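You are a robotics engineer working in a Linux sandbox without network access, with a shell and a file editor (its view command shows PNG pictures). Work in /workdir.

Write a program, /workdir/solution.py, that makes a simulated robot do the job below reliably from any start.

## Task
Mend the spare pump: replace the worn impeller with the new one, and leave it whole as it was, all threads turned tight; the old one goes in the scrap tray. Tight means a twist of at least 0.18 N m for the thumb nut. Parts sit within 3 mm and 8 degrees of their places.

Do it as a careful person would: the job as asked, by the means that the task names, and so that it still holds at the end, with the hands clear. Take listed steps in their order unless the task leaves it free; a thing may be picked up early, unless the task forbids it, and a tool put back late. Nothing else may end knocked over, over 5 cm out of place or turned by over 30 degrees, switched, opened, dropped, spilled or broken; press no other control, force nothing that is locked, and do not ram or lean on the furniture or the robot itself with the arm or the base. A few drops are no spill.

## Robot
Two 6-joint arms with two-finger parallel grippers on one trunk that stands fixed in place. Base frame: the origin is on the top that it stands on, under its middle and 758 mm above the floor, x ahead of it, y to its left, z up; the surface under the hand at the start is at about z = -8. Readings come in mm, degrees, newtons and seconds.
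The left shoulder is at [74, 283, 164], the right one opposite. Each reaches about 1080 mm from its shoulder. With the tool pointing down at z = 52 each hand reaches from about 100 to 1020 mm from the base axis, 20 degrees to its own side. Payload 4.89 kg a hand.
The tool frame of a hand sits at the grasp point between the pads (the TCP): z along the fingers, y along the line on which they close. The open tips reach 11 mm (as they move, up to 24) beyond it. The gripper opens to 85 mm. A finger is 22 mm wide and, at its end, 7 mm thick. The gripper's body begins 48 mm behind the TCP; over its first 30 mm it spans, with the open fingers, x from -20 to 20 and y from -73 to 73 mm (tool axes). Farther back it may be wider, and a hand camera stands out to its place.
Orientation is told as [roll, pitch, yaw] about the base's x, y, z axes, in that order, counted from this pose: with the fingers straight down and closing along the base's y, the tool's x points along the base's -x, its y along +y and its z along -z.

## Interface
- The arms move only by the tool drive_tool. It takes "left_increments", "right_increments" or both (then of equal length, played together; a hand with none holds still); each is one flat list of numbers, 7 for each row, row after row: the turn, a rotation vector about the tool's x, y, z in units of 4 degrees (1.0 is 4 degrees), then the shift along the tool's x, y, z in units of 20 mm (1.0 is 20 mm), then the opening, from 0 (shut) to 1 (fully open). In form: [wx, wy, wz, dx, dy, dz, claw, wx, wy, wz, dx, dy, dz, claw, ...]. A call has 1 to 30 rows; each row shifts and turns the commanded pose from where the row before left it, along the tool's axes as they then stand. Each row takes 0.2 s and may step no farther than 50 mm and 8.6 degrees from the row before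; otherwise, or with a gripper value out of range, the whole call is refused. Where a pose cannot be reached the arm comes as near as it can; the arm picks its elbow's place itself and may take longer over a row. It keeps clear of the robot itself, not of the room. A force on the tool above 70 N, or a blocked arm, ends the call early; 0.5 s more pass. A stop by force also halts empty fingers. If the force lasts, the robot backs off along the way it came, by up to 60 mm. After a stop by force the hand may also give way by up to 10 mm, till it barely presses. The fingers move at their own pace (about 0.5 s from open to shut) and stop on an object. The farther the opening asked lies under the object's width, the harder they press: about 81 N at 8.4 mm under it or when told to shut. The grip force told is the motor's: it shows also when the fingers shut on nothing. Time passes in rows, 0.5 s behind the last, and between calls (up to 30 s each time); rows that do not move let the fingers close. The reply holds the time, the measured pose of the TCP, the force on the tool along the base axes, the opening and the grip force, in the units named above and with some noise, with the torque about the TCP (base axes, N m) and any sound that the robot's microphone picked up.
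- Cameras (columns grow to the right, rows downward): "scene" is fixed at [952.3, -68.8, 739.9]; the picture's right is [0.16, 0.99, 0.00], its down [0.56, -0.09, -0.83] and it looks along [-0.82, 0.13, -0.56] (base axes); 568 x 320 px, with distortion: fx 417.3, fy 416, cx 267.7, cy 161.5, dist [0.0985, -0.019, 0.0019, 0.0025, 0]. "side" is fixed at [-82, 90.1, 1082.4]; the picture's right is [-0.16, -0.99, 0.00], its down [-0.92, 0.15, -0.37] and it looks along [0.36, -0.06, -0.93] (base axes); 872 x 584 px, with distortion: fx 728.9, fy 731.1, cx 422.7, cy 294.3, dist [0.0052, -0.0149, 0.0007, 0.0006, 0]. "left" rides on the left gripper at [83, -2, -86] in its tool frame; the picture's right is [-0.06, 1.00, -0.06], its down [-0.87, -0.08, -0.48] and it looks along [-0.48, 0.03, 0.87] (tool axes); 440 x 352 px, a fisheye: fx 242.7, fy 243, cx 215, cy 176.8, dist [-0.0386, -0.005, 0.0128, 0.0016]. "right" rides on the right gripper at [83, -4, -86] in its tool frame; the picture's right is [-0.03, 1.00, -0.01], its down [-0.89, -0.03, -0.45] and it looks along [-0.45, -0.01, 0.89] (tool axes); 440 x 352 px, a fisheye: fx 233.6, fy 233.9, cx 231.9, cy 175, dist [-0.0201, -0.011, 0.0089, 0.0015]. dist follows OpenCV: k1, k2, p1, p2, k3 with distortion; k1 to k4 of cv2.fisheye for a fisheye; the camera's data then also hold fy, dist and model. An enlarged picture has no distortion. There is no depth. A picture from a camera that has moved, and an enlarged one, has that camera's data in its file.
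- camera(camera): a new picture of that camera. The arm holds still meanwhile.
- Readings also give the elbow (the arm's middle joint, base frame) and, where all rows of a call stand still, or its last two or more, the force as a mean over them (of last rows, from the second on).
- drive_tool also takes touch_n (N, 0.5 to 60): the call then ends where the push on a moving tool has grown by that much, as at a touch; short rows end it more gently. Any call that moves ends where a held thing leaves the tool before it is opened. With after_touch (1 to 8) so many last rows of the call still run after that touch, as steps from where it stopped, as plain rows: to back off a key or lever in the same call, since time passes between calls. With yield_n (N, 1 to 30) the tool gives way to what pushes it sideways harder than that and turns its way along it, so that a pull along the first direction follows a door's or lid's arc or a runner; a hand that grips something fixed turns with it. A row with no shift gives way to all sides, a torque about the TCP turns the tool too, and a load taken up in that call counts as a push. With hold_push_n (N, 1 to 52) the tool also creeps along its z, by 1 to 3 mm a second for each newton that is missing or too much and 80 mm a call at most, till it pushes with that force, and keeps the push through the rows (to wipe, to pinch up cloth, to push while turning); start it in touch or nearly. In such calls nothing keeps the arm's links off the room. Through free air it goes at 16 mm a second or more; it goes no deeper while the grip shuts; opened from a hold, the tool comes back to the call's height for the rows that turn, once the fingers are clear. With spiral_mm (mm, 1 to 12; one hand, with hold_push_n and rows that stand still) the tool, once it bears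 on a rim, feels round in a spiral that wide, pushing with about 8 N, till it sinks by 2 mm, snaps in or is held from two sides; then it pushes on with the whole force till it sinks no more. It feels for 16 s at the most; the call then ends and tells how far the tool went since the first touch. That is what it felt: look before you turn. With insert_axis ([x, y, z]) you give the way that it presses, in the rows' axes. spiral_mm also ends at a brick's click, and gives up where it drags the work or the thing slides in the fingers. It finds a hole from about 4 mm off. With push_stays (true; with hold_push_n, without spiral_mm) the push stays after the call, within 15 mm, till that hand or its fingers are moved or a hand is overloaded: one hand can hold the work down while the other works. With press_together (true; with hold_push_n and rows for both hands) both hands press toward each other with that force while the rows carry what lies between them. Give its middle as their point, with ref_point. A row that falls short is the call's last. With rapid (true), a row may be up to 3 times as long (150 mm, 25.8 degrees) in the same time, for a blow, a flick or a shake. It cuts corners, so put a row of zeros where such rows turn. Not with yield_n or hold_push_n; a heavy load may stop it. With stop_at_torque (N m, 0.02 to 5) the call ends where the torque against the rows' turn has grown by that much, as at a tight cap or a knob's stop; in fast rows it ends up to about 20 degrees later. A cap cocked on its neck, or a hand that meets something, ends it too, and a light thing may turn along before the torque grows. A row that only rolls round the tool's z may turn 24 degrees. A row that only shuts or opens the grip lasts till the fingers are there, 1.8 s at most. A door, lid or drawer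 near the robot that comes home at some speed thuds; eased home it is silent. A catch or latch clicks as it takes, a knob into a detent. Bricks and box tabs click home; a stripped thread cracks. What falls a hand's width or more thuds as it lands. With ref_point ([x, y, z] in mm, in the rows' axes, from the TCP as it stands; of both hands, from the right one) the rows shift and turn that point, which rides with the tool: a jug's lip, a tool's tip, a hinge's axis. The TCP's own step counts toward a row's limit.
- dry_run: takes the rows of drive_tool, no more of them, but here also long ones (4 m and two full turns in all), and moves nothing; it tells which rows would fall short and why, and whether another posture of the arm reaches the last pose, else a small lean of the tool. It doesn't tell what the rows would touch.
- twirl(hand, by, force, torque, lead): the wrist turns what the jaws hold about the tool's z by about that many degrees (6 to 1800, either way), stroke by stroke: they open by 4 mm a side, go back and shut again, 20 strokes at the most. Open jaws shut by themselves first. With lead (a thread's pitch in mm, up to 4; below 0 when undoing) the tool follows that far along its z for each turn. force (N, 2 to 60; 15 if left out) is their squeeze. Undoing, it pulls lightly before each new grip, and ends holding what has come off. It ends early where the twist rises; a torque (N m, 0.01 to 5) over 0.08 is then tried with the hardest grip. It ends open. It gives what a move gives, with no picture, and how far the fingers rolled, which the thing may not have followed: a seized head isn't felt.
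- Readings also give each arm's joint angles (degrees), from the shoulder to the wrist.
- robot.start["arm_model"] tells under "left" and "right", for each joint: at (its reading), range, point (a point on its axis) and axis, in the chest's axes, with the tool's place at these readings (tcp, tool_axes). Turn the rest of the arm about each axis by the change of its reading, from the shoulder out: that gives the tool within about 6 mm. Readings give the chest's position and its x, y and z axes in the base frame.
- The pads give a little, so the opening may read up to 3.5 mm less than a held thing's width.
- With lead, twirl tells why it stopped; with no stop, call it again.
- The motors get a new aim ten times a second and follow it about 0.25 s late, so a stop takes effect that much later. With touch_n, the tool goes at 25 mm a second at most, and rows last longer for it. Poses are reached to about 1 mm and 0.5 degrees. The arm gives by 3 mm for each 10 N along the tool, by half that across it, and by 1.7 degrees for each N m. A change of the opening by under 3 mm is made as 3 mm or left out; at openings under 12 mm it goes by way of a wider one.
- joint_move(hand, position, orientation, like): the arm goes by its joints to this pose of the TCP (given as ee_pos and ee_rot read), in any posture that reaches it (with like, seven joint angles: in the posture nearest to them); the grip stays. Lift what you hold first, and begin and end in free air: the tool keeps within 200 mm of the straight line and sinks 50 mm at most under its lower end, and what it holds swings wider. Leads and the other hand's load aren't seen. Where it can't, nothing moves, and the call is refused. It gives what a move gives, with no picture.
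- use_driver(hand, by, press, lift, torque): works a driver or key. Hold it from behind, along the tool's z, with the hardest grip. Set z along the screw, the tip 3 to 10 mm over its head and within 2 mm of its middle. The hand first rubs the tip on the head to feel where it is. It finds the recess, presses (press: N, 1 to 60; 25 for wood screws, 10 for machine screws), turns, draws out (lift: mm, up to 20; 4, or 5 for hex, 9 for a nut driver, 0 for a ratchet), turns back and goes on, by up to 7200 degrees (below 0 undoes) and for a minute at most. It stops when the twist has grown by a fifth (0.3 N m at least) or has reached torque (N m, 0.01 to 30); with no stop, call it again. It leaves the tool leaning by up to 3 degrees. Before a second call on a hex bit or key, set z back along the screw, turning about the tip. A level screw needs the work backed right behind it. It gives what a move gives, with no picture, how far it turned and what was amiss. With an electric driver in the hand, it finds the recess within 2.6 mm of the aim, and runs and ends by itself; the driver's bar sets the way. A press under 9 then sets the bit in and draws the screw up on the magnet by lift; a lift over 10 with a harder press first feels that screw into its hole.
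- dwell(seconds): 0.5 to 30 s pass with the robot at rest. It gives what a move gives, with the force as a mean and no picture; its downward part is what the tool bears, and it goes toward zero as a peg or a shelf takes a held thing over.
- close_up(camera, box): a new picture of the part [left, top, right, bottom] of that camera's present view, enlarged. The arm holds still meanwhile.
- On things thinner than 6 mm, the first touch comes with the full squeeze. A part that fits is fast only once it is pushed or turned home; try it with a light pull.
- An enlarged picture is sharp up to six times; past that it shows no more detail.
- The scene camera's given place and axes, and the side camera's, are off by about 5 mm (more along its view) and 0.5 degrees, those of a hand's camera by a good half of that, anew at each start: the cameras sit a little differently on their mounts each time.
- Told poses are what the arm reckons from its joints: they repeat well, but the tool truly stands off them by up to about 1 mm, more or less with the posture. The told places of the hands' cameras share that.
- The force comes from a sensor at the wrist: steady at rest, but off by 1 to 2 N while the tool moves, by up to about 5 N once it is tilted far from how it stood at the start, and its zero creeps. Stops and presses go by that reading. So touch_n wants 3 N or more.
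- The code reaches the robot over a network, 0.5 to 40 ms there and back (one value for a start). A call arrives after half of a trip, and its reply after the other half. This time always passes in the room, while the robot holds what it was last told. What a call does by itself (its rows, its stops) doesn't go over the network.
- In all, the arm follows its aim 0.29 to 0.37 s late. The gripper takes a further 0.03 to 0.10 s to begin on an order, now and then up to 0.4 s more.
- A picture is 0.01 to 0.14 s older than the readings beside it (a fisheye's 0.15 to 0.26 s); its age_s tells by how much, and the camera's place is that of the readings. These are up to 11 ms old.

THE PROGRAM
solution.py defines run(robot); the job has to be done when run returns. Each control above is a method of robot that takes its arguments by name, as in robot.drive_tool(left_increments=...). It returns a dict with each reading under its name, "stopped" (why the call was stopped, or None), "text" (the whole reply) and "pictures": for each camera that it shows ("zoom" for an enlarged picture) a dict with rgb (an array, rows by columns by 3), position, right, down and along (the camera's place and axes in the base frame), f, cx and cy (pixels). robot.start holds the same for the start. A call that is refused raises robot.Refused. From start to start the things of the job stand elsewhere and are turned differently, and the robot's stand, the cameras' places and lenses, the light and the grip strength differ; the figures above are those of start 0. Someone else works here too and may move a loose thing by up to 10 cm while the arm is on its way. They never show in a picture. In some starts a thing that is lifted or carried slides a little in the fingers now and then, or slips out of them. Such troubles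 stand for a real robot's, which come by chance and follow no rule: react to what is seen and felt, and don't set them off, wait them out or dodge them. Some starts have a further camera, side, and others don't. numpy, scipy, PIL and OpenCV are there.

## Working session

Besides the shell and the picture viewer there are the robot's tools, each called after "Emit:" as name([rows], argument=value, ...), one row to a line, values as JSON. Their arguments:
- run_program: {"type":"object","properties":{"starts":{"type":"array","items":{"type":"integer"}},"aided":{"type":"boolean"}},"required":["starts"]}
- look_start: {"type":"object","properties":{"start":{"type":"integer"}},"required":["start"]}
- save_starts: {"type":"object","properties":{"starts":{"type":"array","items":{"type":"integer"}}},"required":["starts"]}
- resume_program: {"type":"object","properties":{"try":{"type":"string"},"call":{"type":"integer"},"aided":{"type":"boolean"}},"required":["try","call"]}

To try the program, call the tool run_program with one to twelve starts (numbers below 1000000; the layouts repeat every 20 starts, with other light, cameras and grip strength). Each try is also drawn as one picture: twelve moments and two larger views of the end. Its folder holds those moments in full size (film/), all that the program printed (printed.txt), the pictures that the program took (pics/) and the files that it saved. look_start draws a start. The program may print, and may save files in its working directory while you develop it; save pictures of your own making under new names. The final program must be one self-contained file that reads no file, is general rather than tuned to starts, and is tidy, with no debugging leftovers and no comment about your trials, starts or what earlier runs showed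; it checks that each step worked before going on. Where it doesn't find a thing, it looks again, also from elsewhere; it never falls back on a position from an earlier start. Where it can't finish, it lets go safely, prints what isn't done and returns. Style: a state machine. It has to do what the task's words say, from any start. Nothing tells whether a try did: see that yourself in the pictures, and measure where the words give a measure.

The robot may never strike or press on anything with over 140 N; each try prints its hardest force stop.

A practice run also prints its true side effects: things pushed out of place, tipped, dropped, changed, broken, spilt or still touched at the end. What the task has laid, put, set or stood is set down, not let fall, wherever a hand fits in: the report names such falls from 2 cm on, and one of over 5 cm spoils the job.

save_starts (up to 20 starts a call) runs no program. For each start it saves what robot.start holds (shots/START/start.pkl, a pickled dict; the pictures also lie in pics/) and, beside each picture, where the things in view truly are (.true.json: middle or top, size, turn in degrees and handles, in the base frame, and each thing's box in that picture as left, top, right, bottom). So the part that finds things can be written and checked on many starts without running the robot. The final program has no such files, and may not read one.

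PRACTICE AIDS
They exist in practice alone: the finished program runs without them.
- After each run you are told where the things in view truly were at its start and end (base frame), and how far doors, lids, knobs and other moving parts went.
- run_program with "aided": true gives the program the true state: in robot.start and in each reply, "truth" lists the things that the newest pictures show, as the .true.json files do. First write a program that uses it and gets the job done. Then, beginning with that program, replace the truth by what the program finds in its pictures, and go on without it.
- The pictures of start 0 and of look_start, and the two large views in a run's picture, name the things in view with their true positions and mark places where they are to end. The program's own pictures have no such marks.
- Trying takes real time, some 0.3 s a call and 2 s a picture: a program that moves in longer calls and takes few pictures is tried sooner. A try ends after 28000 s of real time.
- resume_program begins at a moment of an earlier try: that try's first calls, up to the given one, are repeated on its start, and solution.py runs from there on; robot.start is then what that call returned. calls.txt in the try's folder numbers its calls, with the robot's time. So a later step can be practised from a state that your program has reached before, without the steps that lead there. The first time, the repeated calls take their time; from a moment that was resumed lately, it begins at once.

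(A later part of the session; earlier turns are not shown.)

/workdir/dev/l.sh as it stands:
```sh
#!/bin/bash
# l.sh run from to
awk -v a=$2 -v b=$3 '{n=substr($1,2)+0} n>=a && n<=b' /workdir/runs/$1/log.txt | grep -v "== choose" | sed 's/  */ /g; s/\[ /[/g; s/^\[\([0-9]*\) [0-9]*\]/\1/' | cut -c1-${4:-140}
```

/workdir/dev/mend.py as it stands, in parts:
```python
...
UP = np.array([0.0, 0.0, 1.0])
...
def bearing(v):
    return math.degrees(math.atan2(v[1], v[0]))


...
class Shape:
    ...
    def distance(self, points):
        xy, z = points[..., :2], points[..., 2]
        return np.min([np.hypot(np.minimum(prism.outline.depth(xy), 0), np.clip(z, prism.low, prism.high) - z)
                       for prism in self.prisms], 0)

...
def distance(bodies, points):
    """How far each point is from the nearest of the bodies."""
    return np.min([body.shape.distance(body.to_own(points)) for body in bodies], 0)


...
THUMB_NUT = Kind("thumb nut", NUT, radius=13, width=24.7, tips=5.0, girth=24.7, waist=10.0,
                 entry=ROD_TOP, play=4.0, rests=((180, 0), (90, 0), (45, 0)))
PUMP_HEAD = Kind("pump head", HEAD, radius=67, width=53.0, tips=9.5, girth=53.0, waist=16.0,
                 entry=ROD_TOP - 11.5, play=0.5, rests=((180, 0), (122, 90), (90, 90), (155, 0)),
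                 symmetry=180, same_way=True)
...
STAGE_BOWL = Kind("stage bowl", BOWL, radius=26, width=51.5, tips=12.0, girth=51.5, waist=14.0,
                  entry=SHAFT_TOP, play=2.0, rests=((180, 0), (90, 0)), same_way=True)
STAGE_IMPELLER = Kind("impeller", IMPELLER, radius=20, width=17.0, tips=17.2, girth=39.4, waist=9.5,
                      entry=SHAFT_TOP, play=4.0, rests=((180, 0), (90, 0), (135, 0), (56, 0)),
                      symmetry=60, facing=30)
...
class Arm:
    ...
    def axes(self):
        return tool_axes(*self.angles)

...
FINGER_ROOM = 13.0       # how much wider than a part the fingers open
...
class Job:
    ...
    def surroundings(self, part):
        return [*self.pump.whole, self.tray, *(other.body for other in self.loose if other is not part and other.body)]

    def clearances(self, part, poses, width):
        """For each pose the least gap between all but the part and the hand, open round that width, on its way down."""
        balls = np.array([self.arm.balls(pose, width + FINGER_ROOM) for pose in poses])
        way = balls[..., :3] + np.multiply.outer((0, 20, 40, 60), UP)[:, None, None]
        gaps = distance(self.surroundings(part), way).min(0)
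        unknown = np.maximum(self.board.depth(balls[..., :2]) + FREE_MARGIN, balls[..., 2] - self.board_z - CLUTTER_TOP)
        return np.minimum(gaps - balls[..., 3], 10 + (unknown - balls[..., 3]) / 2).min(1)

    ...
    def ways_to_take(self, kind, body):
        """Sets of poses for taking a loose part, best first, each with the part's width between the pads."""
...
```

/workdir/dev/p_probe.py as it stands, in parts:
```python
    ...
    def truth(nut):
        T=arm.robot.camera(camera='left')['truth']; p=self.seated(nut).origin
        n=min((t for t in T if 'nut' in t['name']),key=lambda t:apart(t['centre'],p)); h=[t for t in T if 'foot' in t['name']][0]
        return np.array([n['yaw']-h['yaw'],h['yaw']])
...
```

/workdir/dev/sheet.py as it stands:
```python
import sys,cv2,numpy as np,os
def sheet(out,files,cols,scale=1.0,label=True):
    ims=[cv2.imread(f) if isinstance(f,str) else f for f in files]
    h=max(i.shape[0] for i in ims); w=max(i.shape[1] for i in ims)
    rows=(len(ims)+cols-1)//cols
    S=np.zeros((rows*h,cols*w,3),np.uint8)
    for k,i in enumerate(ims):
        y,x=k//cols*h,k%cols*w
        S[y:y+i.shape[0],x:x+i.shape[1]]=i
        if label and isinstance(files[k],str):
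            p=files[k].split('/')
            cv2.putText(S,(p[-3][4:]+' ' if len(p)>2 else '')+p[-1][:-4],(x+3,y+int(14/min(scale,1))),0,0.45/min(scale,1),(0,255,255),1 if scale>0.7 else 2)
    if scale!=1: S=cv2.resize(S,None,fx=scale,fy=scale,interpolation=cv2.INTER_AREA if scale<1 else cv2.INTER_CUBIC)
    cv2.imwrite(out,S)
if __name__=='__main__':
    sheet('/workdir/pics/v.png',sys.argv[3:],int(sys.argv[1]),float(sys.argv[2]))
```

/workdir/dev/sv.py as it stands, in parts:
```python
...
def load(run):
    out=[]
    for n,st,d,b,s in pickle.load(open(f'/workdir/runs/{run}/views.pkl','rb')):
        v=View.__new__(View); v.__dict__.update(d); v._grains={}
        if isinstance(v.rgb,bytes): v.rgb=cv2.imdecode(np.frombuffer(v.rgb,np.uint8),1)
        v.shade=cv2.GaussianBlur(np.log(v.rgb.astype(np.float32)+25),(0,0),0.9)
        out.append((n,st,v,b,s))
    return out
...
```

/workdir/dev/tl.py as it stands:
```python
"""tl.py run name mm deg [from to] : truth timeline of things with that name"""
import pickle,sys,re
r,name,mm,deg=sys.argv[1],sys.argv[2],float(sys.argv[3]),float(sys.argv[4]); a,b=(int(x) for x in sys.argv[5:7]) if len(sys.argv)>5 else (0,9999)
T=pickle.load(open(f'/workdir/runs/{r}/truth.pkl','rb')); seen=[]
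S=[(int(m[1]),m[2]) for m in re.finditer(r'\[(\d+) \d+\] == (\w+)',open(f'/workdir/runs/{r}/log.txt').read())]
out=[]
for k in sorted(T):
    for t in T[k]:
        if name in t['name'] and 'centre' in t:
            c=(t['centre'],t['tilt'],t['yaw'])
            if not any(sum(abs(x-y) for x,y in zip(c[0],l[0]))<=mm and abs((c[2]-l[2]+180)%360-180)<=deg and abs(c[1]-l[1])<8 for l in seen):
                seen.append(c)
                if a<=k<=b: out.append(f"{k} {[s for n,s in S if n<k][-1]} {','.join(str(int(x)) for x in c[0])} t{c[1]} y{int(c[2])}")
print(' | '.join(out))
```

Emit:
run_program(starts=[209], aided=true)

```text
start 209: the program ran to its end; ended at 1547 s after 515 calls; force stops 0; side effects: none; picture: runs/041_start209/film.png
truly, at the start (base frame, mm): spare pump foot middle [319.0, -28.0, 73.0], turned -78.0 degrees; impeller middle [252.0, 221.0, 19.0], turned -84.0 degrees; stage bowl middle [319.0, -28.0, 67.0], turned -78.0 degrees; stage bowl middle [319.0, -28.0, 94.0], turned -78.0 degrees; pump head middle [319.0, -28.0, 128.0], turned -78.0 degrees; thumb nut middle [308.0, 21.0, 135.0], turned -78.0 degrees; thumb nut middle [329.0, -77.0, 135.0], turned -78.0 degrees; scrap top [288.0, -260.0, 10.0], turned 94.0 degrees; spare pump leaflet middle [618.0, -238.0, 127.0], turned -85.0 degrees; pump parts board middle [318.0, 49.0, 2.0], turned -86.0 degrees; scrap tray middle [288.0, -260.0, 19.0], turned 94.0 degrees
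truly, at the end (base frame, mm): spare pump foot middle [319.0, -30.0, 73.0], turned -73.0 degrees; impeller middle [318.0, -31.0, 64.0], turned -75.0 degrees; stage bowl middle [317.0, -30.0, 67.0], turned -72.0 degrees; stage bowl middle [332.0, -33.0, 100.0], turned -49.0 degrees; pump head middle [329.0, 137.0, 29.0], turned -18.0 degrees; thumb nut middle [314.0, 101.0, 14.0], turned -93.0 degrees; thumb nut middle [403.0, -157.0, 14.0], turned -155.0 degrees; scrap top [295.0, -262.0, 10.0], turned 95.0 degrees; pump parts board middle [318.0, 48.0, 2.0], turned -85.0 degrees
fit_on: the pump head does not go onto its seat
fit_on: the left hand did not get to [ 339. -109.  217.]: stopped in row 7 (left hand): the held thing left the tool; the commanded pose is now the measured one
fit_on: the pump head does not go onto its seat
fit_on: the left hand did not get to [ 343. -110.  217.]: stopped in row 9 (left hand): the held thing left the tool; the commanded pose is now the measured one
fetch: the fingers met something on their way to the pump head
fetch: the fingers met something on their way to the pump head
fetch: the fingers met something on their way to the pump head
fetch: the fingers met something on their way to the pump head
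fetch: the fingers met something on their way to the pump head
fetch: the fingers met something on their way to the pump head
fetch: the fingers met something on their way to the pump head
Not done: the pump is not whole; the thumb nuts are not tight
END ok 515
```

```bash
cd /workdir && grep -n "calib" runs/041_start209/log.txt | cut -c1-250; grep -n "== fit_on\|== lift_off" runs/041_start209/log.txt | tr '\n' ' '; echo; dev/l.sh 041_start209 255 420 170
```

```text
5:[18 45] calib 0.86 [318.56 -28.46   6.29] 102.27 0.17 [104.2  102.72] [-0.26 -1.53 -1.79  0.12  0.05 -0.23] [0.28 0.5 ] -0.06 144.80
45:[106 285] == lift_off pump head 53:[119 318] == lift_off stage bowl 65:[139 362] == lift_off impeller 73:[153 396] == lift_off stage bowl 85:[173 445] == lift_off impeller 102:[199 513] == fit_on impeller 111:[217 554] == fit_on stage bowl 122:[239 603] == fit_on impeller 131:[256 639] == fit_on stage bowl 140:[273 679] == fit_on pump head 172:[307 771] == fit_on pump head 205:[346 997] == fit_on pump head 238:[382 1095] == fit_on pump head 
256 grip [-0.41 -0.15 0.34] [0.02 -0.02 0.08] -0.06 48.60
256 == fit_on stage bowl
258 pump 3 0.79 [0.67 0.05 -0.09] -0.13
261 in hand 0.87 [-0.21 -0.47 -0.4 ] 0.70 0.00 slid 0.87 [-0.12 -0.48 -0.57] 0.78 w -0.06
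264 lowered row 24: touch 0.24 [0.6 -0.5 0.9] [0.05, 0.04, 0.0]
265 pressed 0.14 [-2.88 3.31 15.5 ] [0.04, 0.03, -0.01]
267 == fetch pump head
270 recognise 0.90 [368.31 211.17 28.99] 166.83 0.00 []
273 grip [-0.31 0.03 -0.19] [0.4 -0.14 0.2 ] 0.17 48.40
273 == fit_on pump head
275 pump 4 0.37 [1.1 -2.11 -0.08] -0.00
275 pump 3 0.55 [0.58 0.4 -0.07] 0.05
275 pump 5 0.33 [0.49 0.4 -0.08] -0.09
275 pump 4 0.75 [0.57 0.41 -0.08] -0.05
278 in hand 0.91 [-0.15 0.31 -0.11] 0.21 0.12 slid 0.92 [-0.32 0.33 0.04] 0.48 w 0.17
280 lowered row 7: touch 17.28 [0.7 -0.3 -1.3] [0.07, 0.02, -0.01]
281 WIGGLED row 7: torque 16.38
282 lowered row 7: touch 13.68 [0. -0.5 -0.5] [0.16, 0.0, -0.04]
283 ! {'the left tool went since the first touch': [-1.8, 0.8, -0.5]}
283 WIGGLED None 13.00
284 lowered row 7: touch 13.00 [0.2 -2. 0.8] [0.01, -0.01, -0.05]
285 WIGGLED row 3: torque 13.29
286 lowered row 7: touch 13.19 [-0.9 -0.6 0. ] [0.13, -0.04, -0.06]
287 WIGGLED row 4: torque 13.10
287 TROUBLE the pump head does not go onto its seat
287 == recover pump head
291 pump 4 0.35 [-1.17 0.25 -0.09] 2.92
291 pump 3 0.56 [-1.28 0.34 -0.1 ] 2.84
291 pump 5 0.28 [-1.09 0.35 -0.09] 2.95
291 pump 4 0.78 [-1.19 0.33 -0.1 ] 2.87
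295 pump 4 0.39 [-0.04 0.25 -0.23] -0.03
295 pump 3 0.50 [-0.04 0.16 -0.16] -0.03
295 pump 5 0.28 [0.18 -0.1 -0.04] -0.02
295 pump 4 0.62 [0.14 0.02 -0.11] -0.03
295 == set_aside pump head
298 in hand 0.93 [0.49 -0.26 -0.03] 0.40 -0.03 slid 0.96 [0.41 -0.25 0.14] 0.57 w 0.17
300 put [347.33 221.05 6.29] 0.14 0.43 [-12.4 -0.1 -0.1]
301 == fetch pump head
304 recognise 0.89 [347.27 221.13 29.02] 167.64 0.00 []
307 grip [0.13 -0.43 -1.02] [-0.22 -0.12 0.63] -0.13 48.10
307 == fit_on pump head
308 !! row 7: the held thing left the tool
308 ! {'heard': 'thud'}
308 TROUBLE the left hand did not get to [339. -109. 217.]: row 7: the held thing left the tool
308 == recover pump head
310 == find_lost pump head
312 pump 4 0.45 [-0.26 0.27 -0.1 ] 0.29
312 pump 3 0.63 [-0.22 0.23 -0.13] 0.25
312 on pump 0.10 [-0.13 0.2 -0. ] 2.42
312 askew 0.23 [-4.31 2.72 10.22] 5.25
314 search [346.49 219.93 28.89] [[352, 292], [515, -121]]
315 recognise 0.24 [356.71 276.96 28.88] 166.54 0.00 []
316 recognise 0.36 [535.72 -95.67 20.9 ] 92.40 0.00 []
318 search [310.37 268.61] [[352, 293], [172, 361]]
319 recognise 0.24 [381.66 304.92 33.89] -85.49 89.68 []
320 recognise 0.50 [170.54 385.46 20.95] 75.41 121.18 []
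322 search [322.14 43.92] [[352, 233], [374, -311], [512, -121], [525, -256]]
323 recognise 0.90 [348.18 221.71 28.86] 166.68 0.00 []
326 recognise 0.46 [340.65 215.91 33.75] -22.17 90.52 []
328 search [333.92 -180.77] [[549, -377], [550, -248], [425, -311], [512, -123], [329, -114], [383, -314]]
329 recognise 0.39 [365.67 -127.47 33.87] -62.44 91.11 []
330 recognise 0.24 [352.55 -300.52 28.91] -174.85 121.26 []
331 recognise 0.27 [405.09 -278.82 33.89] -174.98 90.45 []
332 recognise 0.40 [537.57 -114.75 20.88] 94.76 0.00 []
333 recognise 0.42 [549.31 -242.72 20.9 ] 93.48 0.00 []
334 recognise 0.42 [521.75 -353.91 20.8 ] -61.73 120.46 []
336 search [346.49 219.93 28.89] [[304, 272], [410, 332], [515, -124], [418, 233]]
337 recognise 0.96 [302.42 276.34 29.02] 168.74 0.00 []
340 recognise 0.89 [302.76 276.89 28.97] 168.52 0.00 []
340 == fetch pump head
343 recognise 0.89 [302.7 276.75 29.02] 168.52 0.00 []
346 grip [0.6 -0.45 -0.61] [-0.07 -0.19 0.51] 0.17 48.00
346 == fit_on pump head
349 pump 4 0.35 [0.07 -0.98 -0.12] 0.02
349 pump 3 0.51 [-0.07 -0.1 -0.08] 0.10
349 pump 5 0.28 [-0.04 -0.14 -0.06] 0.02
349 pump 4 0.68 [-0.03 -0.11 -0.07] 0.04
352 in hand 0.45 [0.59 1.05 0.09] 0.28 0.15 slid 0.89 [-0.85 -0.36 5.25] 0.78 w 0.17
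352 SLID
355 lowered row 8: touch 12.84 [1.2 -0.5 1.6] [-0.14, 0.02, -0.02]
356 WIGGLED row 8: torque 12.94
357 lowered row 7: touch 12.54 [0.3 0.1 -0.6] [-0.03, 0.04, -0.03]
358 ! {'the left tool went since the first touch': [1.0, -1.5, -0.6]}
358 WIGGLED None 11.95
359 lowered row 7: touch 12.35 [-1. 0.2 2.1] [0.03, 0.03, -0.17]
360 WIGGLED row 3: torque 12.35
361 lowered row 8: touch 12.16 [0.6 -0.4 -0.4] [-0.01, 0.0, 0.0]
362 WIGGLED row 5: torque 12.16
362 TROUBLE the pump head does not go onto its seat
362 == recover pump head
366 pump 4 0.38 [0.81 -1.49 -0.12] 2.42
366 pump 3 0.52 [0.84 -1.5 -0.09] 2.44
366 pump 5 0.34 [0.8 -1.53 -0.08] 2.30
366 pump 4 0.77 [0.88 -1.51 -0.09] 2.38
370 pump 4 0.41 [-0.05 -0.09 -0.16] 0.02
370 pump 3 0.55 [-0.09 -0.04 -0.14] 0.02
370 pump 5 0.28 [0.1 -0.14 -0.02] 0.01
370 pump 4 0.67 [0.07 -0.14 -0.04] -0.03
370 == set_aside pump head
373 in hand 0.93 [0.36 -0.01 0.03] 0.32 -0.03 slid 0.94 [0.5 0.01 -0.2 ] 0.60 w 0.17
375 put [348.28 219.4 6.29] 0.20 0.32 [-12.5 1. 0.1]
376 == fetch pump head
379 recognise 0.91 [348.43 219.83 28.99] 167.54 0.00 []
382 grip [-0.73 -0.63 -0.89] [0.03 -0.23 0.58] -0.13 48.10
382 == fit_on pump head
383 !! row 9: the held thing left the tool
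383 ! {'heard': 'thud'}
383 TROUBLE the left hand did not get to [343. -110. 217.]: row 9: the held thing left the tool
383 == recover pump head
385 == find_lost pump head
387 pump 4 0.44 [-0.12 -0.11 -0.1 ] 0.23
387 pump 3 0.63 [-0.25 -0.09 -0.11] 0.29
387 on pump 0.11 [-0.06 -0.12 0.01] 1.83
387 askew 0.19 [-5.09 2.69 10.58] 3.92
389 search [345.71 121.47 28.89] [[333, 144], [411, 322], [420, -307], [319, 86], [350, -116]]
390 recognise 0.88 [328.93 136.36 28.75] -17.98 123.59 []
393 recognise 0.93 [329.24 136.3 28.94] -17.88 123.60 []
393 == fetch pump head
396 recognise 0.91 [328.97 136.4 28.87] -17.87 123.58 []
398 TROUBLE the fingers met something on their way to the pump head
398 == recover pump head
401 == find_lost pump head
403 pump 4 0.45 [-0.46 0.49 -0.07] 0.42
403 pump 3 0.58 [-0.34 0.45 -0.09] 0.38
403 pump 5 0.39 [-0.11 0.27 0.01] 0.23
403 pump 4 0.83 [-0.06 0.25 0. ] 0.19
403 on pump 0.10 [-0.08 -0. 0.01] 2.40
403 askew 0.21 [-5.41 2.93 11.05] 4.82
405 search [328.97 136.4 28.87] [[338, 136], [410, 328], [422, -306], [359, -116], [319, 86], [418, 233]]
406 recognise 0.89 [329.32 136.43 28.7 ] -17.96 123.64 []
409 recognise 0.92 [329.27 136.4 28.81] -17.81 123.68 []
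409 == fetch pump head
412 recognise 0.93 [329.1 136.19 28.83] -17.86 123.65 []
414 TROUBLE the fingers met something on their way to the pump head
414 == recover pump head
417 == find_lost pump head
419 pump 4 0.46 [0.02 0.1 -0.08] 0.26
419 pump 3 0.63 [0.1 0.05 -0.1 ] 0.20
419 on pump 0.12 [0.01 0.14 -0. ] 2.96
419 askew 0.23 [-3.8 1.67 10.44] 5.56
```

```bash
cd /workdir && python3 dev/tl.py 041_start209 "stage bowl" 1.5 3 250 420 | head -30; python3 dev/sv.py 4 330 041_start209 258n 275n 278n 291n 312n 396 412n 403n
```

```text
256 fetch 317,-159,23 t0 y-54 | 257 fit_on 318,-29,202 t0 y-78 | 259 fit_on 318,-29,205 t0 y-78 | 260 fit_on 318,-29,154 t1 y-78 | 263 fit_on 317,-29,120 t0 y-78 | 274 fit_on 332,-33,103 t32 y-57 | 280 fit_on 317,-28,67 t1 y-77 | 281 fit_on 332,-34,102 t33 y-58 | 282 fit_on 333,-34,100 t32 y-59 | 283 fit_on 316,-29,67 t0 y-75 | 283 fit_on 331,-32,99 t32 y-50 | 284 fit_on 331,-31,100 t32 y-50 | 358 fit_on 317,-30,67 t0 y-73 | 358 fit_on 333,-33,99 t32 y-50 | 359 fit_on 332,-33,100 t32 y-50
```

View /workdir/pics/v.png

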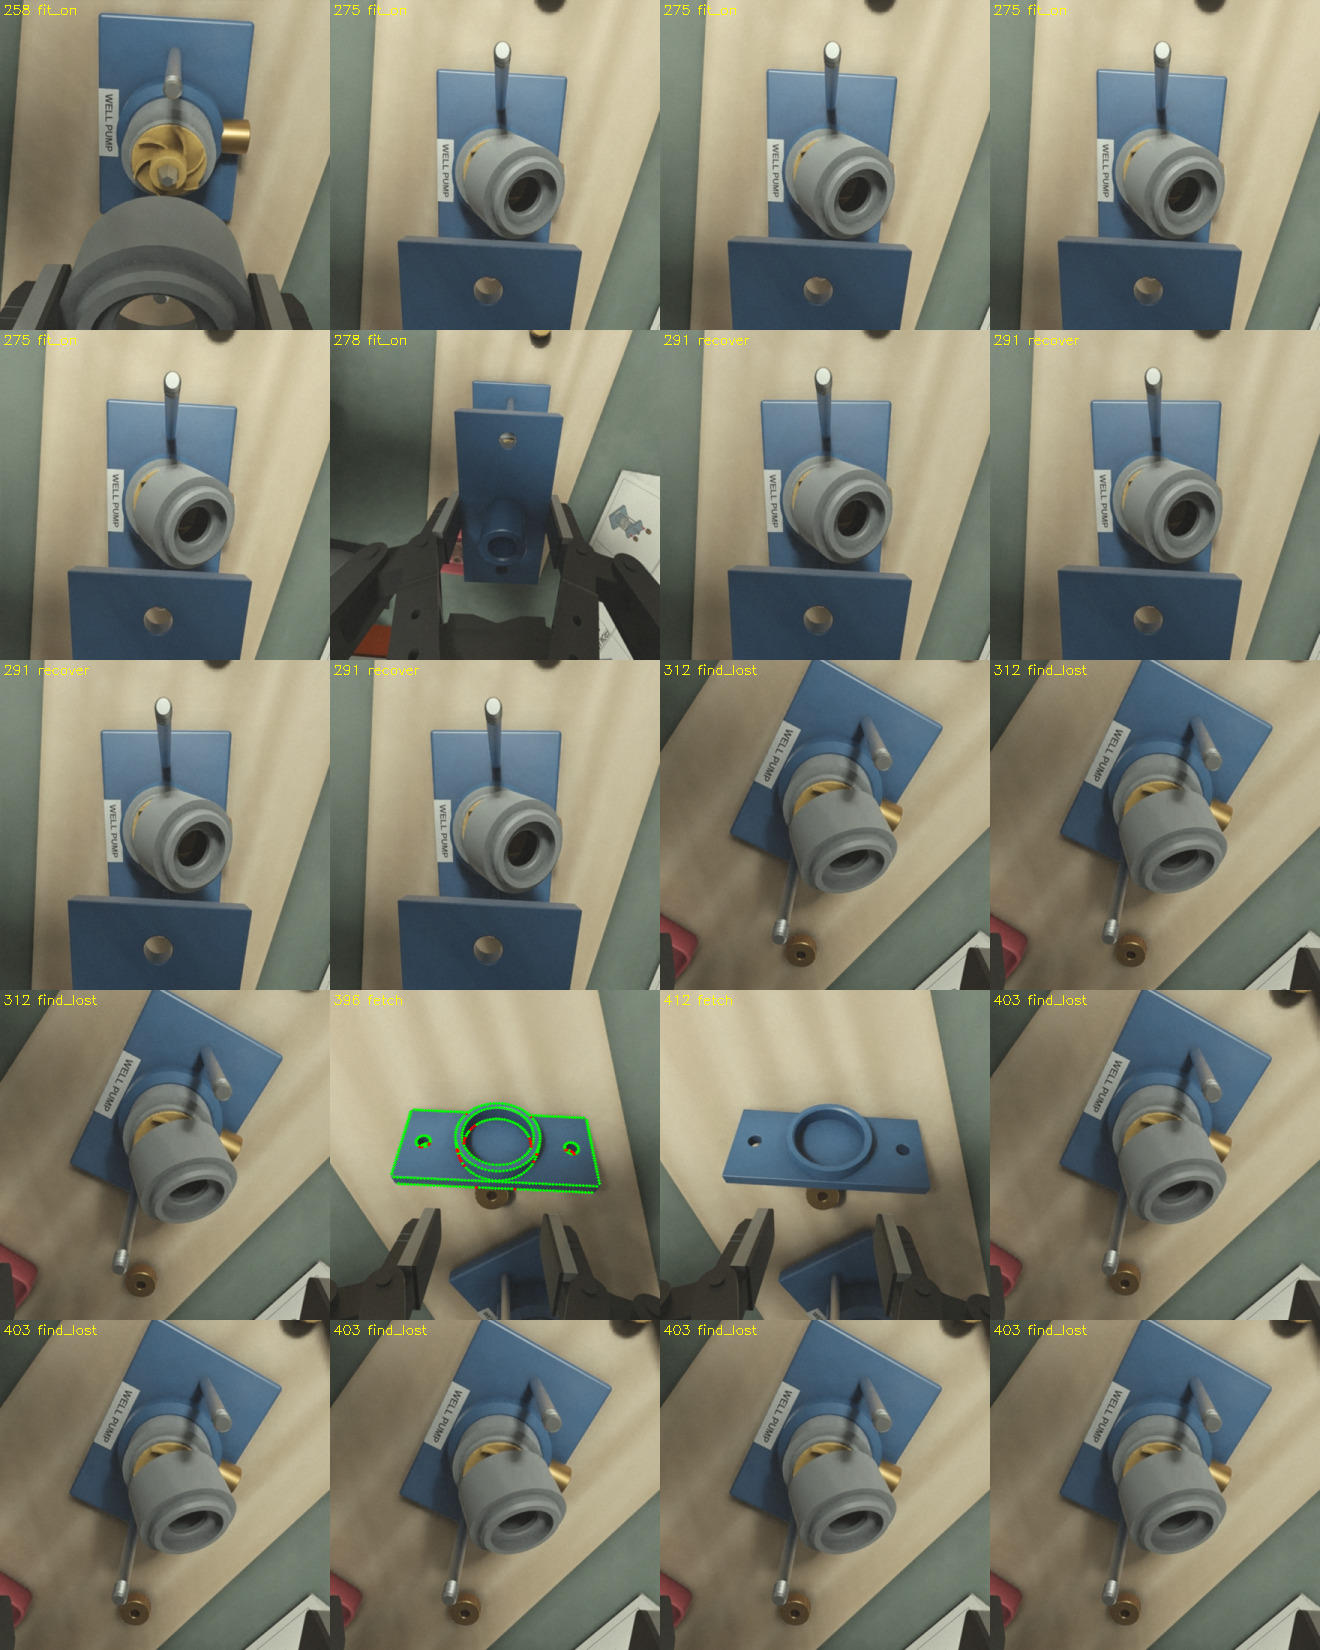

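```bash
cd /workdir && python3 - <<'E'
import pickle,numpy as np
T=pickle.load(open('runs/041_start209/truth.pkl','rb'))
for n in range(244,277):
    if n in T: print(n,[(t['name'][:7],np.round(t['centre'],1).tolist(),round(t.get('tilt',0))) for t in T[n] if 'bowl' in t['name'] or 'impel' in t['name']])
E
dev/l.sh 041_start209 236 256 170; sed -n 258,276p runs/041_start209/calls.txt | tr '\n' ';'; ls runs/041_start209/film
```

```text
244 [('impelle', [319.0, -29.0, 64.0], 0), ('stage b', [318.0, -28.0, 67.0], 0), ('impelle', [318.0, -30.0, 150.0], 0), ('stage b', [318.0, -158.0, 23.0], 0), ('worn im', [288.0, -264.0, 23.0], 0)]
245 [('impelle', [319.0, -29.0, 64.0], 0), ('stage b', [318.0, -28.0, 67.0], 0), ('impelle', [318.0, -29.0, 135.0], 0), ('stage b', [318.0, -158.0, 23.0], 0), ('worn im', [288.0, -264.0, 23.0], 0)]
246 [('impelle', [319.0, -29.0, 64.0], 0), ('stage b', [318.0, -28.0, 67.0], 0), ('impelle', [318.0, -29.0, 118.0], 0), ('stage b', [318.0, -158.0, 23.0], 0), ('worn im', [288.0, -264.0, 23.0], 0)]
247 [('impelle', [319.0, -29.0, 64.0], 0), ('stage b', [318.0, -29.0, 67.0], 0), ('impelle', [319.0, -29.0, 91.0], 0), ('stage b', [318.0, -158.0, 23.0], 0), ('worn im', [288.0, -264.0, 23.0], 0)]
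248 [('impelle', [319.0, -29.0, 64.0], 0), ('stage b', [318.0, -29.0, 67.0], 0), ('impelle', [319.0, -29.0, 91.0], 0), ('stage b', [318.0, -158.0, 23.0], 0), ('worn im', [288.0, -264.0, 23.0], 0)]
249 [('impelle', [319.0, -29.0, 64.0], 0), ('stage b', [318.0, -29.0, 67.0], 0), ('impelle', [319.0, -29.0, 91.0], 0), ('stage b', [318.0, -158.0, 23.0], 0), ('worn im', [288.0, -264.0, 23.0], 0)]
250 [('impelle', [319.0, -29.0, 64.0], 0), ('stage b', [318.0, -29.0, 67.0], 0), ('impelle', [319.0, -29.0, 91.0], 0), ('stage b', [318.0, -158.0, 23.0], 0), ('worn im', [288.0, -264.0, 23.0], 0)]
251 [('impelle', [319.0, -29.0, 64.0], 0), ('stage b', [318.0, -29.0, 67.0], 0), ('impelle', [319.0, -29.0, 91.0], 0), ('stage b', [318.0, -158.0, 23.0], 0), ('worn im', [288.0, -264.0, 23.0], 0)]
252 [('impelle', [319.0, -29.0, 64.0], 0), ('stage b', [318.0, -29.0, 67.0], 0), ('impelle', [319.0, -29.0, 91.0], 0), ('stage b', [318.0, -158.0, 23.0], 0), ('worn im', [288.0, -264.0, 23.0], 0)]
253 [('impelle', [319.0, -29.0, 64.0], 0), ('stage b', [318.0, -29.0, 67.0], 0), ('stage b', [318.0, -158.0, 23.0], 0)]
254 [('impelle', [319.0, -29.0, 64.0], 0), ('stage b', [318.0, -29.0, 67.0], 0), ('stage b', [318.0, -158.0, 23.0], 0)]
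255 [('impelle', [319.0, -29.0, 64.0], 0), ('stage b', [318.0, -29.0, 67.0], 0), ('stage b', [318.0, -158.0, 23.0], 0)]
256 [('impelle', [319.0, -29.0, 64.0], 0), ('stage b', [318.0, -29.0, 67.0], 0), ('stage b', [317.0, -159.0, 23.0], 0)]
257 [('impelle', [319.0, -29.0, 64.0], 0), ('stage b', [318.0, -29.0, 67.0], 0), ('stage b', [318.0, -29.0, 202.0], 0)]
258 [('impelle', [319.0, -29.0, 64.0], 0), ('stage b', [318.0, -29.0, 67.0], 0), ('impelle', [319.0, -29.0, 91.0], 0), ('stage b', [318.0, -29.0, 202.0], 0)]
259 [('impelle', [319.0, -29.0, 64.0], 0), ('stage b', [318.0, -29.0, 67.0], 0), ('impelle', [319.0, -29.0, 91.0], 0), ('stage b', [318.0, -29.0, 205.0], 0)]
260 [('impelle', [319.0, -29.0, 64.0], 0), ('stage b', [318.0, -29.0, 67.0], 0), ('impelle', [319.0, -29.0, 91.0], 0), ('stage b', [318.0, -29.0, 154.0], 1)]
261 [('impelle', [319.0, -29.0, 64.0], 0), ('stage b', [318.0, -29.0, 67.0], 0), ('impelle', [319.0, -29.0, 91.0], 0), ('stage b', [318.0, -29.0, 154.0], 1), ('worn im', [288.0, -264.0, 23.0], 0)]
262 [('impelle', [319.0, -29.0, 64.0], 0), ('stage b', [318.0, -29.0, 67.0], 0), ('impelle', [319.0, -29.0, 91.0], 0), ('stage b', [318.0, -29.0, 138.0], 0), ('worn im', [288.0, -264.0, 23.0], 0)]
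263 [('impelle', [319.0, -29.0, 64.0], 0), ('stage b', [318.0, -29.0, 67.0], 0), ('impelle', [319.0, -29.0, 91.0], 0), ('stage b', [317.0, -29.0, 120.0], 0), ('worn im', [288.0, -264.0, 23.0], 0)]
264 [('impelle', [319.0, -29.0, 64.0], 0), ('stage b', [318.0, -29.0, 67.0], 0), ('impelle', [318.0, -28.0, 91.0], 0), ('stage b', [318.0, -29.0, 95.0], 0), ('worn im', [288.0, -264.0, 23.0], 0)]
265 [('impelle', [319.0, -29.0, 64.0], 0), ('stage b', [319.0, -29.0, 67.0], 0), ('impelle', [319.0, -29.0, 91.0], 0), ('stage b', [318.0, -29.0, 95.0], 0), ('worn im', [288.0, -264.0, 23.0], 0)]
266 [('impelle', [319.0, -29.0, 64.0], 0), ('stage b', [318.0, -29.0, 67.0], 0), ('impelle', [318.0, -28.0, 91.0], 0), ('stage b', [317.0, -29.0, 95.0], 0), ('worn im', [288.0, -264.0, 23.0], 0)]
267 [('impelle', [319.0, -29.0, 64.0], 0), ('stage b', [318.0, -29.0, 67.0], 0), ('impelle', [318.0, -28.0, 91.0], 0), ('stage b', [317.0, -29.0, 95.0], 0), ('worn im', [288.0, -264.0, 23.0], 0)]
268 [('impelle', [319.0, -29.0, 64.0], 0), ('stage b', [318.0, -29.0, 67.0], 0), ('impelle', [318.0, -28.0, 91.0], 0), ('stage b', [317.0, -29.0, 95.0], 0), ('worn im', [288.0, -264.0, 23.0], 0)]
269 [('impelle', [319.0, -29.0, 64.0], 0), ('stage b', [318.0, -29.0, 67.0], 0), ('impelle', [318.0, -28.0, 91.0], 0), ('stage b', [317.0, -29.0, 95.0], 0), ('worn im', [288.0, -264.0, 23.0], 0)]
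270 [('impelle', [319.0, -29.0, 64.0], 0), ('stage b', [318.0, -29.0, 67.0], 0), ('stage b', [317.0, -29.0, 95.0], 0)]
271 [('impelle', [319.0, -29.0, 64.0], 0), ('stage b', [318.0, -29.0, 67.0], 0), ('stage b', [317.0, -29.0, 95.0], 0)]
272 [('impelle', [319.0, -29.0, 64.0], 0), ('stage b', [318.0, -29.0, 67.0], 0), ('stage b', [317.0, -29.0, 95.0], 0)]
273 [('impelle', [319.0, -29.0, 64.0], 0), ('stage b', [318.0, -29.0, 67.0], 0), ('stage b', [317.0, -29.0, 95.0], 0)]
274 [('impelle', [318.0, -29.0, 64.0], 0), ('stage b', [318.0, -28.0, 67.0], 0), ('stage b', [332.0, -33.0, 103.0], 32)]
275 [('impelle', [318.0, -29.0, 64.0], 0), ('stage b', [318.0, -28.0, 67.0], 0), ('impelle', [318.0, -29.0, 94.0], 1), ('stage b', [332.0, -33.0, 103.0], 32)]
276 [('impelle', [318.0, -29.0, 64.0], 0), ('stage b', [318.0, -28.0, 67.0], 0), ('impelle', [318.0, -29.0, 94.0], 1), ('stage b', [332.0, -33.0, 103.0], 32)]
236 rusty False 0.43
236 recognise 0.78 [237.75 131.64 19.76] 114.15 0.00 []
239 grip [0.25 -1.04 0.67] [0.13 -0.5 0.19] -0.11 49.20
239 == fit_on impeller
241 pump 2 0.80 [0.06 0.22 -0.1 ] -0.43
244 in hand 0.57 [-0.58 0.54 -0.02] 0.17 -1.22 slid 0.66 [-1.1 0.22 1.35] 1.33 w -0.11
247 lowered row 24: touch 0.03 [-0.4 0.2 1.1] [0.05, 0.0, -0.02]
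248 pressed 0.03 [-3.01 3.3 15.21] [0.12, 0.07, -0.01]
250 == fetch stage bowl
253 recognise 0.90 [317.71 -158.45 23.33] 126.12 0.00 []
256 grip [-0.41 -0.15 0.34] [0.02 -0.02 0.08] -0.06 48.60
256 == fit_on stage bowl
258 641.8 s close_up;259 643.4 s drive_tool;260 646.2 s drive_tool;261 646.2 s close_up;262 647.9 s drive_tool;263 649.9 s drive_tool;264 655.5 s drive_tool;265 657.3 s drive_tool;266 658.5 s drive_tool;267 660.3 s drive_tool;268 663.4 s drive_tool;269 668.7 s drive_tool;270 668.8 s close_up;271 673.9 s drive_tool;272 677.5 s drive_tool;273 678.9 s drive_tool;274 682.9 s drive_tool;275 683.0 s close_up;276 686.6 s drive_tool;00_0s.png
01_36s.png
02_102s.png
03_156s.png
04_226s.png
05_357s.png
06_494s.png
07_762s.png
08_933s.png
09_1095s.png
10_1356s.png
11_1547s.png
```

```bash
cd /workdir && cat > dev/gr.py <<'E'
"""gr.py RUN call : who blocks the grasp"""
import sys,pickle
sys.path.insert(0,'/workdir/dev')
from sv import *
def job_at(run,call):
    S=pickle.load(open(f'/workdir/runs/{run}/states.pkl','rb')); n=max(k for k in S if k<=call); j,name=pickle.loads(S[n])
    K={k.name:k for k in (THUMB_NUT,PUMP_HEAD,STAGE_BOWL,STAGE_IMPELLER)}
    for p in [*j.parts,j.spare,*j.loose]:
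        p.kind=K[p.kind.name]
        if p.body: p.body.shape=p.kind.shape
    return j,n,name
if __name__=='__main__':
  for run,call in zip(sys.argv[1::2],sys.argv[2::2]):
    j,n,name=job_at(run,int(call)); p=j.part; b=p.body
    print(run,n,name,p.kind.name,b.middle,round(b.tilt),'axis',round(bearing(b.axes[:,2])),'margin',p.margin,'foot',j.foot.origin,'tray',j.tray.origin)
    for poses,w in j.ways_to_take(p.kind,b):
        poses=list(filter(j.arm.reaches,poses))
        if not poses: continue
        g=j.clearances(p,poses,w); q=poses[g.argmax()]
        balls=j.arm.balls(q,w+FINGER_ROOM); way=balls[:,:3]+np.multiply.outer((0,20,40,60),UP)[:,None]
        who=sorted((round(float((distance([o],way).min(0)-balls[:,3]).min())),round(o.shape.height)) for o in j.surroundings(p))[:2]
        print('   pitch',q[2],'yaw',round(q[1]),'gap',round(g.max(),1),who)
E
python3 dev/gr.py 041_start209 398 039_start140 459 039_start147 269 039_start148 248
for a in "039_start140 441 475" "039_start148 226 262"; do dev/l.sh $a 130 | grep -v "pump [0-9]\|on pump\|askew\|rusty"; echo; done
```

```text
041_start209 398 recover pump head [328.97 136.4   28.87] 124 axis -108 margin 9 foot [318.28 -30.6    6.29] tray [ 288.75 -262.45    6.29]
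   pitch -33 yaw 72 gap -21.7 [(-22, 130), (-12, 33)]
   pitch 49 yaw -108 gap -36.7 [(-37, 130), (-18, 33)]
   pitch -20 yaw 72 gap -20.9 [(-21, 130), (-5, 33)]
   pitch 30 yaw -108 gap -14.1 [(-14, 130), (0, 16)]
   pitch -10 yaw 72 gap -19.7 [(-20, 130), (2, 16)]
   pitch 0 yaw -108 gap 1.7 [(2, 16), (49, 130)]
039_start140 459 recover thumb nut [246.69  91.14 135.28] 53 axis -8 margin 9 foot [226.01  86.22  -0.21] tray [ 120.2  -225.51   -0.21]
   pitch 49 yaw -8 gap -1.9 [(-2, 130), (2, 44)]
   pitch 30 yaw -8 gap -1.5 [(-2, 130), (4, 44)]
   pitch -10 yaw -188 gap -2.0 [(-2, 130), (3, 44)]
   pitch 0 yaw -8 gap -1.7 [(-2, 130), (2, 44)]
039_start147 269 recover impeller [210.33  10.77  19.33] 137 axis -142 margin 9 foot [ 276.21 -142.19    4.39] tray [ 203.08 -313.91    4.39]
   pitch -33 yaw 38 gap -16.6 [(-10, 33), (21, 16)]
   pitch 49 yaw -142 gap -28.8 [(-8, 33), (20, 130)]
   pitch -20 yaw 38 gap -9.4 [(-9, 33), (21, 16)]
   pitch 30 yaw -142 gap -14.7 [(-10, 33), (21, 16)]
   pitch -10 yaw 38 gap -8.9 [(-9, 33), (21, 16)]
   pitch 0 yaw -142 gap -10.1 [(-10, 33), (21, 16)]
039_start148 248 recover impeller [ 323.05 -191.29   14.47] 180 axis 170 margin 9 foot [346.04  29.4    1.49] tray [ 330.36 -307.48    0.  ]
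   pitch -33 yaw -124 gap -3.9 [(-4, 33), (1, 44)]
   pitch 49 yaw 56 gap -8.2 [(-8, 44), (-3, 33)]
   pitch -20 yaw -124 gap -4.1 [(-4, 33), (8, 44)]
   pitch 30 yaw 56 gap -4.0 [(-4, 33), (3, 44)]
   pitch -10 yaw -124 gap -4.1 [(-4, 33), (10, 44)]
   pitch 0 yaw 56 gap -3.9 [(-4, 33), (10, 44)]
441 TROUBLE the left hand did not get to [265. 113. 215.]: the held thing left the tool
441 == recover thumb nut
443 == find_lost thumb nut
447 recognise 0.30 [225.71 89.5 159.25] -61.22 43.76 []
449 recognise 0.29 [186.19 54.27 152.49] 83.03 43.92 []
451 recognise 0.18 [198.48 47.45 135.45] 107.91 90.24 []
453 recognise 0.53 [246.54 90.98 134.28] -8.47 46.81 [(0, 43)]
455 recognise 0.59 [246.72 91.56 134.77] -10.99 52.72 []
455 == fetch thumb nut
457 recognise 0.63 [246.69 91.14 135.28] -3.25 52.69 []
459 TROUBLE the fingers met something on their way to the thumb nut
459 == recover thumb nut
461 == find_lost thumb nut
465 recognise 0.33 [228.78 84.43 159.22] 126.89 44.79 []
467 recognise 0.29 [186.28 54.36 152.48] 83.14 44.19 []
469 recognise 0.17 [198.54 47.17 135.42] 107.39 90.15 []
471 recognise 0.57 [246.39 91.11 134.23] -8.62 46.94 [(0, 42)]
473 recognise 0.57 [247.21 91.28 134.87] -11.02 52.40 []
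473 == fetch thumb nut
475 recognise 0.64 [246.81 91.51 135.21] -10.22 52.62 []

226 ! {'heard': 'thud'}
228 TROUBLE the left hand did not get to [330. -307. 215.]: the held thing left the tool
228 == recover impeller
230 == find_lost impeller
234 search [330.62 -307.05 18.71] [[540, -305], [522, -168], [498, -36], [324, -186], [294, -116]]
235 recognise 0.69 [323.44 -192.32 14.62] -88.86 180.00 []
236 recognise 0.26 [288.47 -108.44 21.99] -112.20 55.88 []
237 recognise 0.26 [533.94 -306.15 6.69] 63.51 0.00 []
238 recognise 0.30 [521.54 -167.31 9.2 ] -91.06 134.81 []
239 recognise 0.31 [501.69 -30.83 13.63] 0.94 55.68 []
242 recognise 0.63 [323.29 -191.48 14.64] -85.66 180.00 []
242 == fetch impeller
245 recognise 0.64 [323.05 -191.29 14.47] 85.77 180.00 []
248 TROUBLE the fingers met something on their way to the impeller
248 == recover impeller
251 == find_lost impeller
255 search [323.05 -191.29 14.47] [[542, -319], [523, -176], [329, -201], [493, -46], [293, -114]]
256 recognise 0.73 [323.3 -192.1 14.67] -91.44 180.00 []
259 recognise 0.72 [323.04 -191.84 14.48] -83.12 180.00 []
259 == fetch impeller
262 recognise 0.68 [323.55 -191.47 14.63] 91.86 180.00 []
```

```bash
cd /workdir && cat > solution.py <<'E'
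def run(robot):
    s=robot.start
    print({k:v for k,v in s.items() if k.startswith('left_') and 'joint' not in k and 'elbow' not in k}, s.get('stopped'))
    r=robot.camera(camera='left')
    print([(t['name'],t['centre'],t.get('yaw'),t.get('tilt')) for t in r.get('truth',[]) if 'pump h' in t['name'] or 'bowl' in t['name'] or 'foot' in t['name']])
E
cat src/b_geometry.py | sed -n 95,247p
```

```text
    def border(self, step):
        points, normals = [], []
        for corner, side, normal in zip(self.corners, self.sides, self.normals):
            count = max(8, int(np.linalg.norm(side) / step))
            points.append(corner + np.outer((np.arange(count) + 1) / (count + 1), side))
            normals.append(np.tile(normal, (count, 1)))
        return np.vstack(points), np.vstack(normals)

    def flanks(self, eye):
        return []


def rectangle(half_x, half_y, y=0.0):
    return Polygon([(-half_x, y - half_y), (half_x, y - half_y), (half_x, y + half_y), (-half_x, y + half_y)])


def hexagon(apothem):
    return Polygon([heading(60 * k)[:2] * apothem / math.cos(math.pi / 6) for k in range(6)])


@dataclass
class Prism:
    outline: object
    low: float
    high: float
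    holes: tuple = ()
    shows: tuple = ("low", "high", "flanks")  # which of its edges are there to be seen


class Shape:
    """A union of upright prisms, with the edges that a camera can see on it."""

    def __init__(self, step, *prisms, ridges=()):
        self.step, self.prisms = step, prisms
        self.height = max(prism.high for prism in prisms)
        rims = [self._rim(outline, z) for prism in prisms for outline in (prism.outline, *prism.holes)
                for end, z in (("low", prism.low), ("high", prism.high)) if end in prism.shows]
        rims += [np.stack([line, unit(np.gradient(line, axis=0)), np.tile(UP, (len(line), 1))], 1) for line in ridges]
        self.rims = np.vstack(rims + [np.zeros((0, 3, 3))])

    def contains(self, points):
        inside = np.zeros(points.shape[:-1], bool)
        for prism in self.prisms:
            level = (points[..., 2] > prism.low) & (points[..., 2] <= prism.high)
            xy = points[level][:, :2]
            solid = prism.outline.depth(xy) > 0
            for hole in prism.holes:
                solid &= hole.depth(xy) < 0
            inside[level] |= solid
        return inside

    def distance(self, points):
        xy, z = points[..., :2], points[..., 2]
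        return np.min([np.hypot(np.minimum(prism.outline.depth(xy), 0), np.clip(z, prism.low, prism.high) - z)
                       for prism in self.prisms], 0)

    def _rim(self, outline, z):
        """Rows of (point, tangent, direction into free air) where the outline at z is a real edge."""
        xy, normal = outline.border(self.step)
        point, normal = np.c_[xy, np.full(len(xy), z)], np.c_[normal, np.zeros(len(xy))]
        around = np.stack([a * normal + b * UP for a in (-1, 1) for b in (-1, 1)])
        free = ~self.contains(point + 0.05 * around)
        outward = unit((around * free[..., None]).sum(0))
        return np.stack([point, np.cross(UP, normal), outward], 1)[free.sum(0) % 2 == 1]

    def edges(self, eye):
        """The rims, and in the same form the upright lines that bound round prisms as seen from the eye."""
        flanks = []
        for prism in self.prisms:
            heights = np.linspace(prism.low + 1, prism.high - 1, 4 + int((prism.high - prism.low) / self.step / 2))
            if "flanks" in prism.shows:
                flanks += [[(*xy, z), UP, (*out, 0.0)] for xy, out in prism.outline.flanks(eye[:2]) for z in heights]
        return np.vstack([self.rims, np.array(flanks, float).reshape(-1, 3, 3)])


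@dataclass
class Body:
    """A shape at a place: the middle of its underside, its axes, and its size along them."""
    shape: Shape
    origin: np.ndarray
    axes: np.ndarray
    scale: np.ndarray
    riders: tuple = ()  # bodies that go with it, given from its origin along its axes

    @property
    def whole(self):
        return [self, *(rider.out_of(self.origin, self.axes) for rider in self.riders)]

    def to_world(self, points):
        return self.origin + (np.asarray(points, float) * self.scale) @ self.axes.T

    def to_own(self, points):
        return (points - self.origin) @ self.axes / self.scale

    def on_axis(self, z):
        return self.to_world([0.0, 0.0, z])

    @property
    def top(self):
        return self.on_axis(self.shape.height)

    @property
    def middle(self):
        return self.on_axis(self.shape.height / 2)

    @property
    def lowest(self):
        return self.to_world(self.shape.rims[:, 0])[:, 2].min()

    @property
    def yaw(self):
        return bearing(self.axes[:, 0])

    @property
    def tilt(self):
        return math.degrees(math.acos(np.clip(self.axes[2, 2], -1, 1)))

    def moved(self, shift=(0.0, 0.0, 0.0), turn=(0.0, 0.0, 0.0)):
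        """The body turned about its middle, then shifted."""
        rotation, middle = turned(turn), self.middle
        return replace(self, origin=middle + shift + rotation @ (self.origin - middle), axes=rotation @ self.axes)

    def out_of(self, origin, axes):
        """The body, given in that frame, in the frame's surroundings."""
        return replace(self, origin=origin + axes @ self.origin, axes=axes @ self.axes)

    def into(self, origin, axes):
        return self.out_of(-axes.T @ origin, axes.T)


def distance(bodies, points):
    """How far each point is from the nearest of the bodies."""
    return np.min([body.shape.distance(body.to_own(points)) for body in bodies], 0)


def fingers_shape(width):
    half, reach = width / 2, tip_reach(width)
    prisms = [Prism(rectangle(22, 45), -90, -46, shows=())]
    for side in (-1, 1):
        prisms.append(Prism(rectangle(12, 8, side * (half + 7.4)), -22, reach + 1, shows=()))
        prisms.append(Prism(rectangle(20, 19, side * (half + 18)), -60, reach - 37, shows=()))
    return Shape(1.0, *prisms)


def hand_balls(width):
    """Balls (x, y, z, radius) that fill the hand and its camera, in its own frame."""
    half, tip = width / 2, tip_reach(width) - 4
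    finger = ((-6, half + 3, tip, 6), (6, half + 3, tip, 6), (0, half + 1, tip - 13, 11), (0, half + 7, -10, 15),
              (0, half + 16, -35, 24), (0, half / 10 + 46, -64, 24))
    fingers = [(x, side * y, z, radius) for x, y, z, radius in finger for side in (-1, 1)]
    return np.array([*fingers, (0, 0, -100, 51), (0, 0, -140, 48), (50, 0, -105, 25), (83, 0, -92, 30)], float)
```

Emit:
resume_program(try="040_start209", call=339, aided=true)

```text
start 209: the program ran to its end; ended at 824 s after 1 calls; force stops 0; side effects: wp head is still touched; picture: runs/042_start209/film.png
truly, at the start (base frame, mm): spare pump foot middle [319.0, -28.0, 73.0], turned -78.0 degrees; impeller middle [252.0, 221.0, 19.0], turned -84.0 degrees; stage bowl middle [319.0, -28.0, 67.0], turned -78.0 degrees; stage bowl middle [319.0, -28.0, 94.0], turned -78.0 degrees; pump head middle [319.0, -28.0, 128.0], turned -78.0 degrees; thumb nut middle [308.0, 21.0, 135.0], turned -78.0 degrees; thumb nut middle [329.0, -77.0, 135.0], turned -78.0 degrees; scrap top [288.0, -260.0, 10.0], turned 94.0 degrees; spare pump leaflet middle [618.0, -238.0, 127.0], turned -85.0 degrees; pump parts board middle [318.0, 49.0, 2.0], turned -86.0 degrees; scrap tray middle [288.0, -260.0, 19.0], turned 94.0 degrees
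truly, at the end (base frame, mm): spare pump foot middle [319.0, -31.0, 73.0], turned -77.0 degrees; impeller middle [318.0, -31.0, 64.0], turned -134.0 degrees; stage bowl middle [318.0, -31.0, 67.0], turned -104.0 degrees; stage bowl middle [319.0, -32.0, 95.0], turned -76.0 degrees; pump head middle [319.0, -32.0, 128.0], turned -77.0 degrees; thumb nut middle [318.0, 110.0, 14.0], turned -99.0 degrees; thumb nut middle [399.0, -160.0, 14.0], turned -156.0 degrees; worn impeller middle [290.0, -265.0, 23.0], turned -91.0 degrees; scrap top [290.0, -263.0, 10.0], turned 94.0 degrees; pump parts board middle [318.0, 46.0, 2.0], turned -86.0 degrees; scrap tray middle [290.0, -263.0, 19.0], turned 94.0 degrees; spare pump leaflet middle [618.0, -238.0, 127.0], turned -85.0 degrees
{'left_ee_pos': [318.8, -31.9, 135.6], 'left_ee_rot': [-0.3, 0.2, -77.3], 'left_contact_force': [0.2, -0.6, -0.8], 'left_torque': [0.09, 0.05, -0.04], 'left_width': 55.4, 'left_grasp_force': 48.7} stopped in row 16 (left hand): the force on the tool changed by as much as was asked; the commanded pose now lies on the row's line, as far along as the tool got
[('spare pump foot', [319.0, -31.0, 73.0], -77.0, 0), ('stage bowl', [318.0, -31.0, 67.0], -104.0, 0), ('stage bowl', [319.0, -32.0, 95.0], -76.0, 0), ('pump head', [319.0, -32.0, 128.0], -77.0, 0)]
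```

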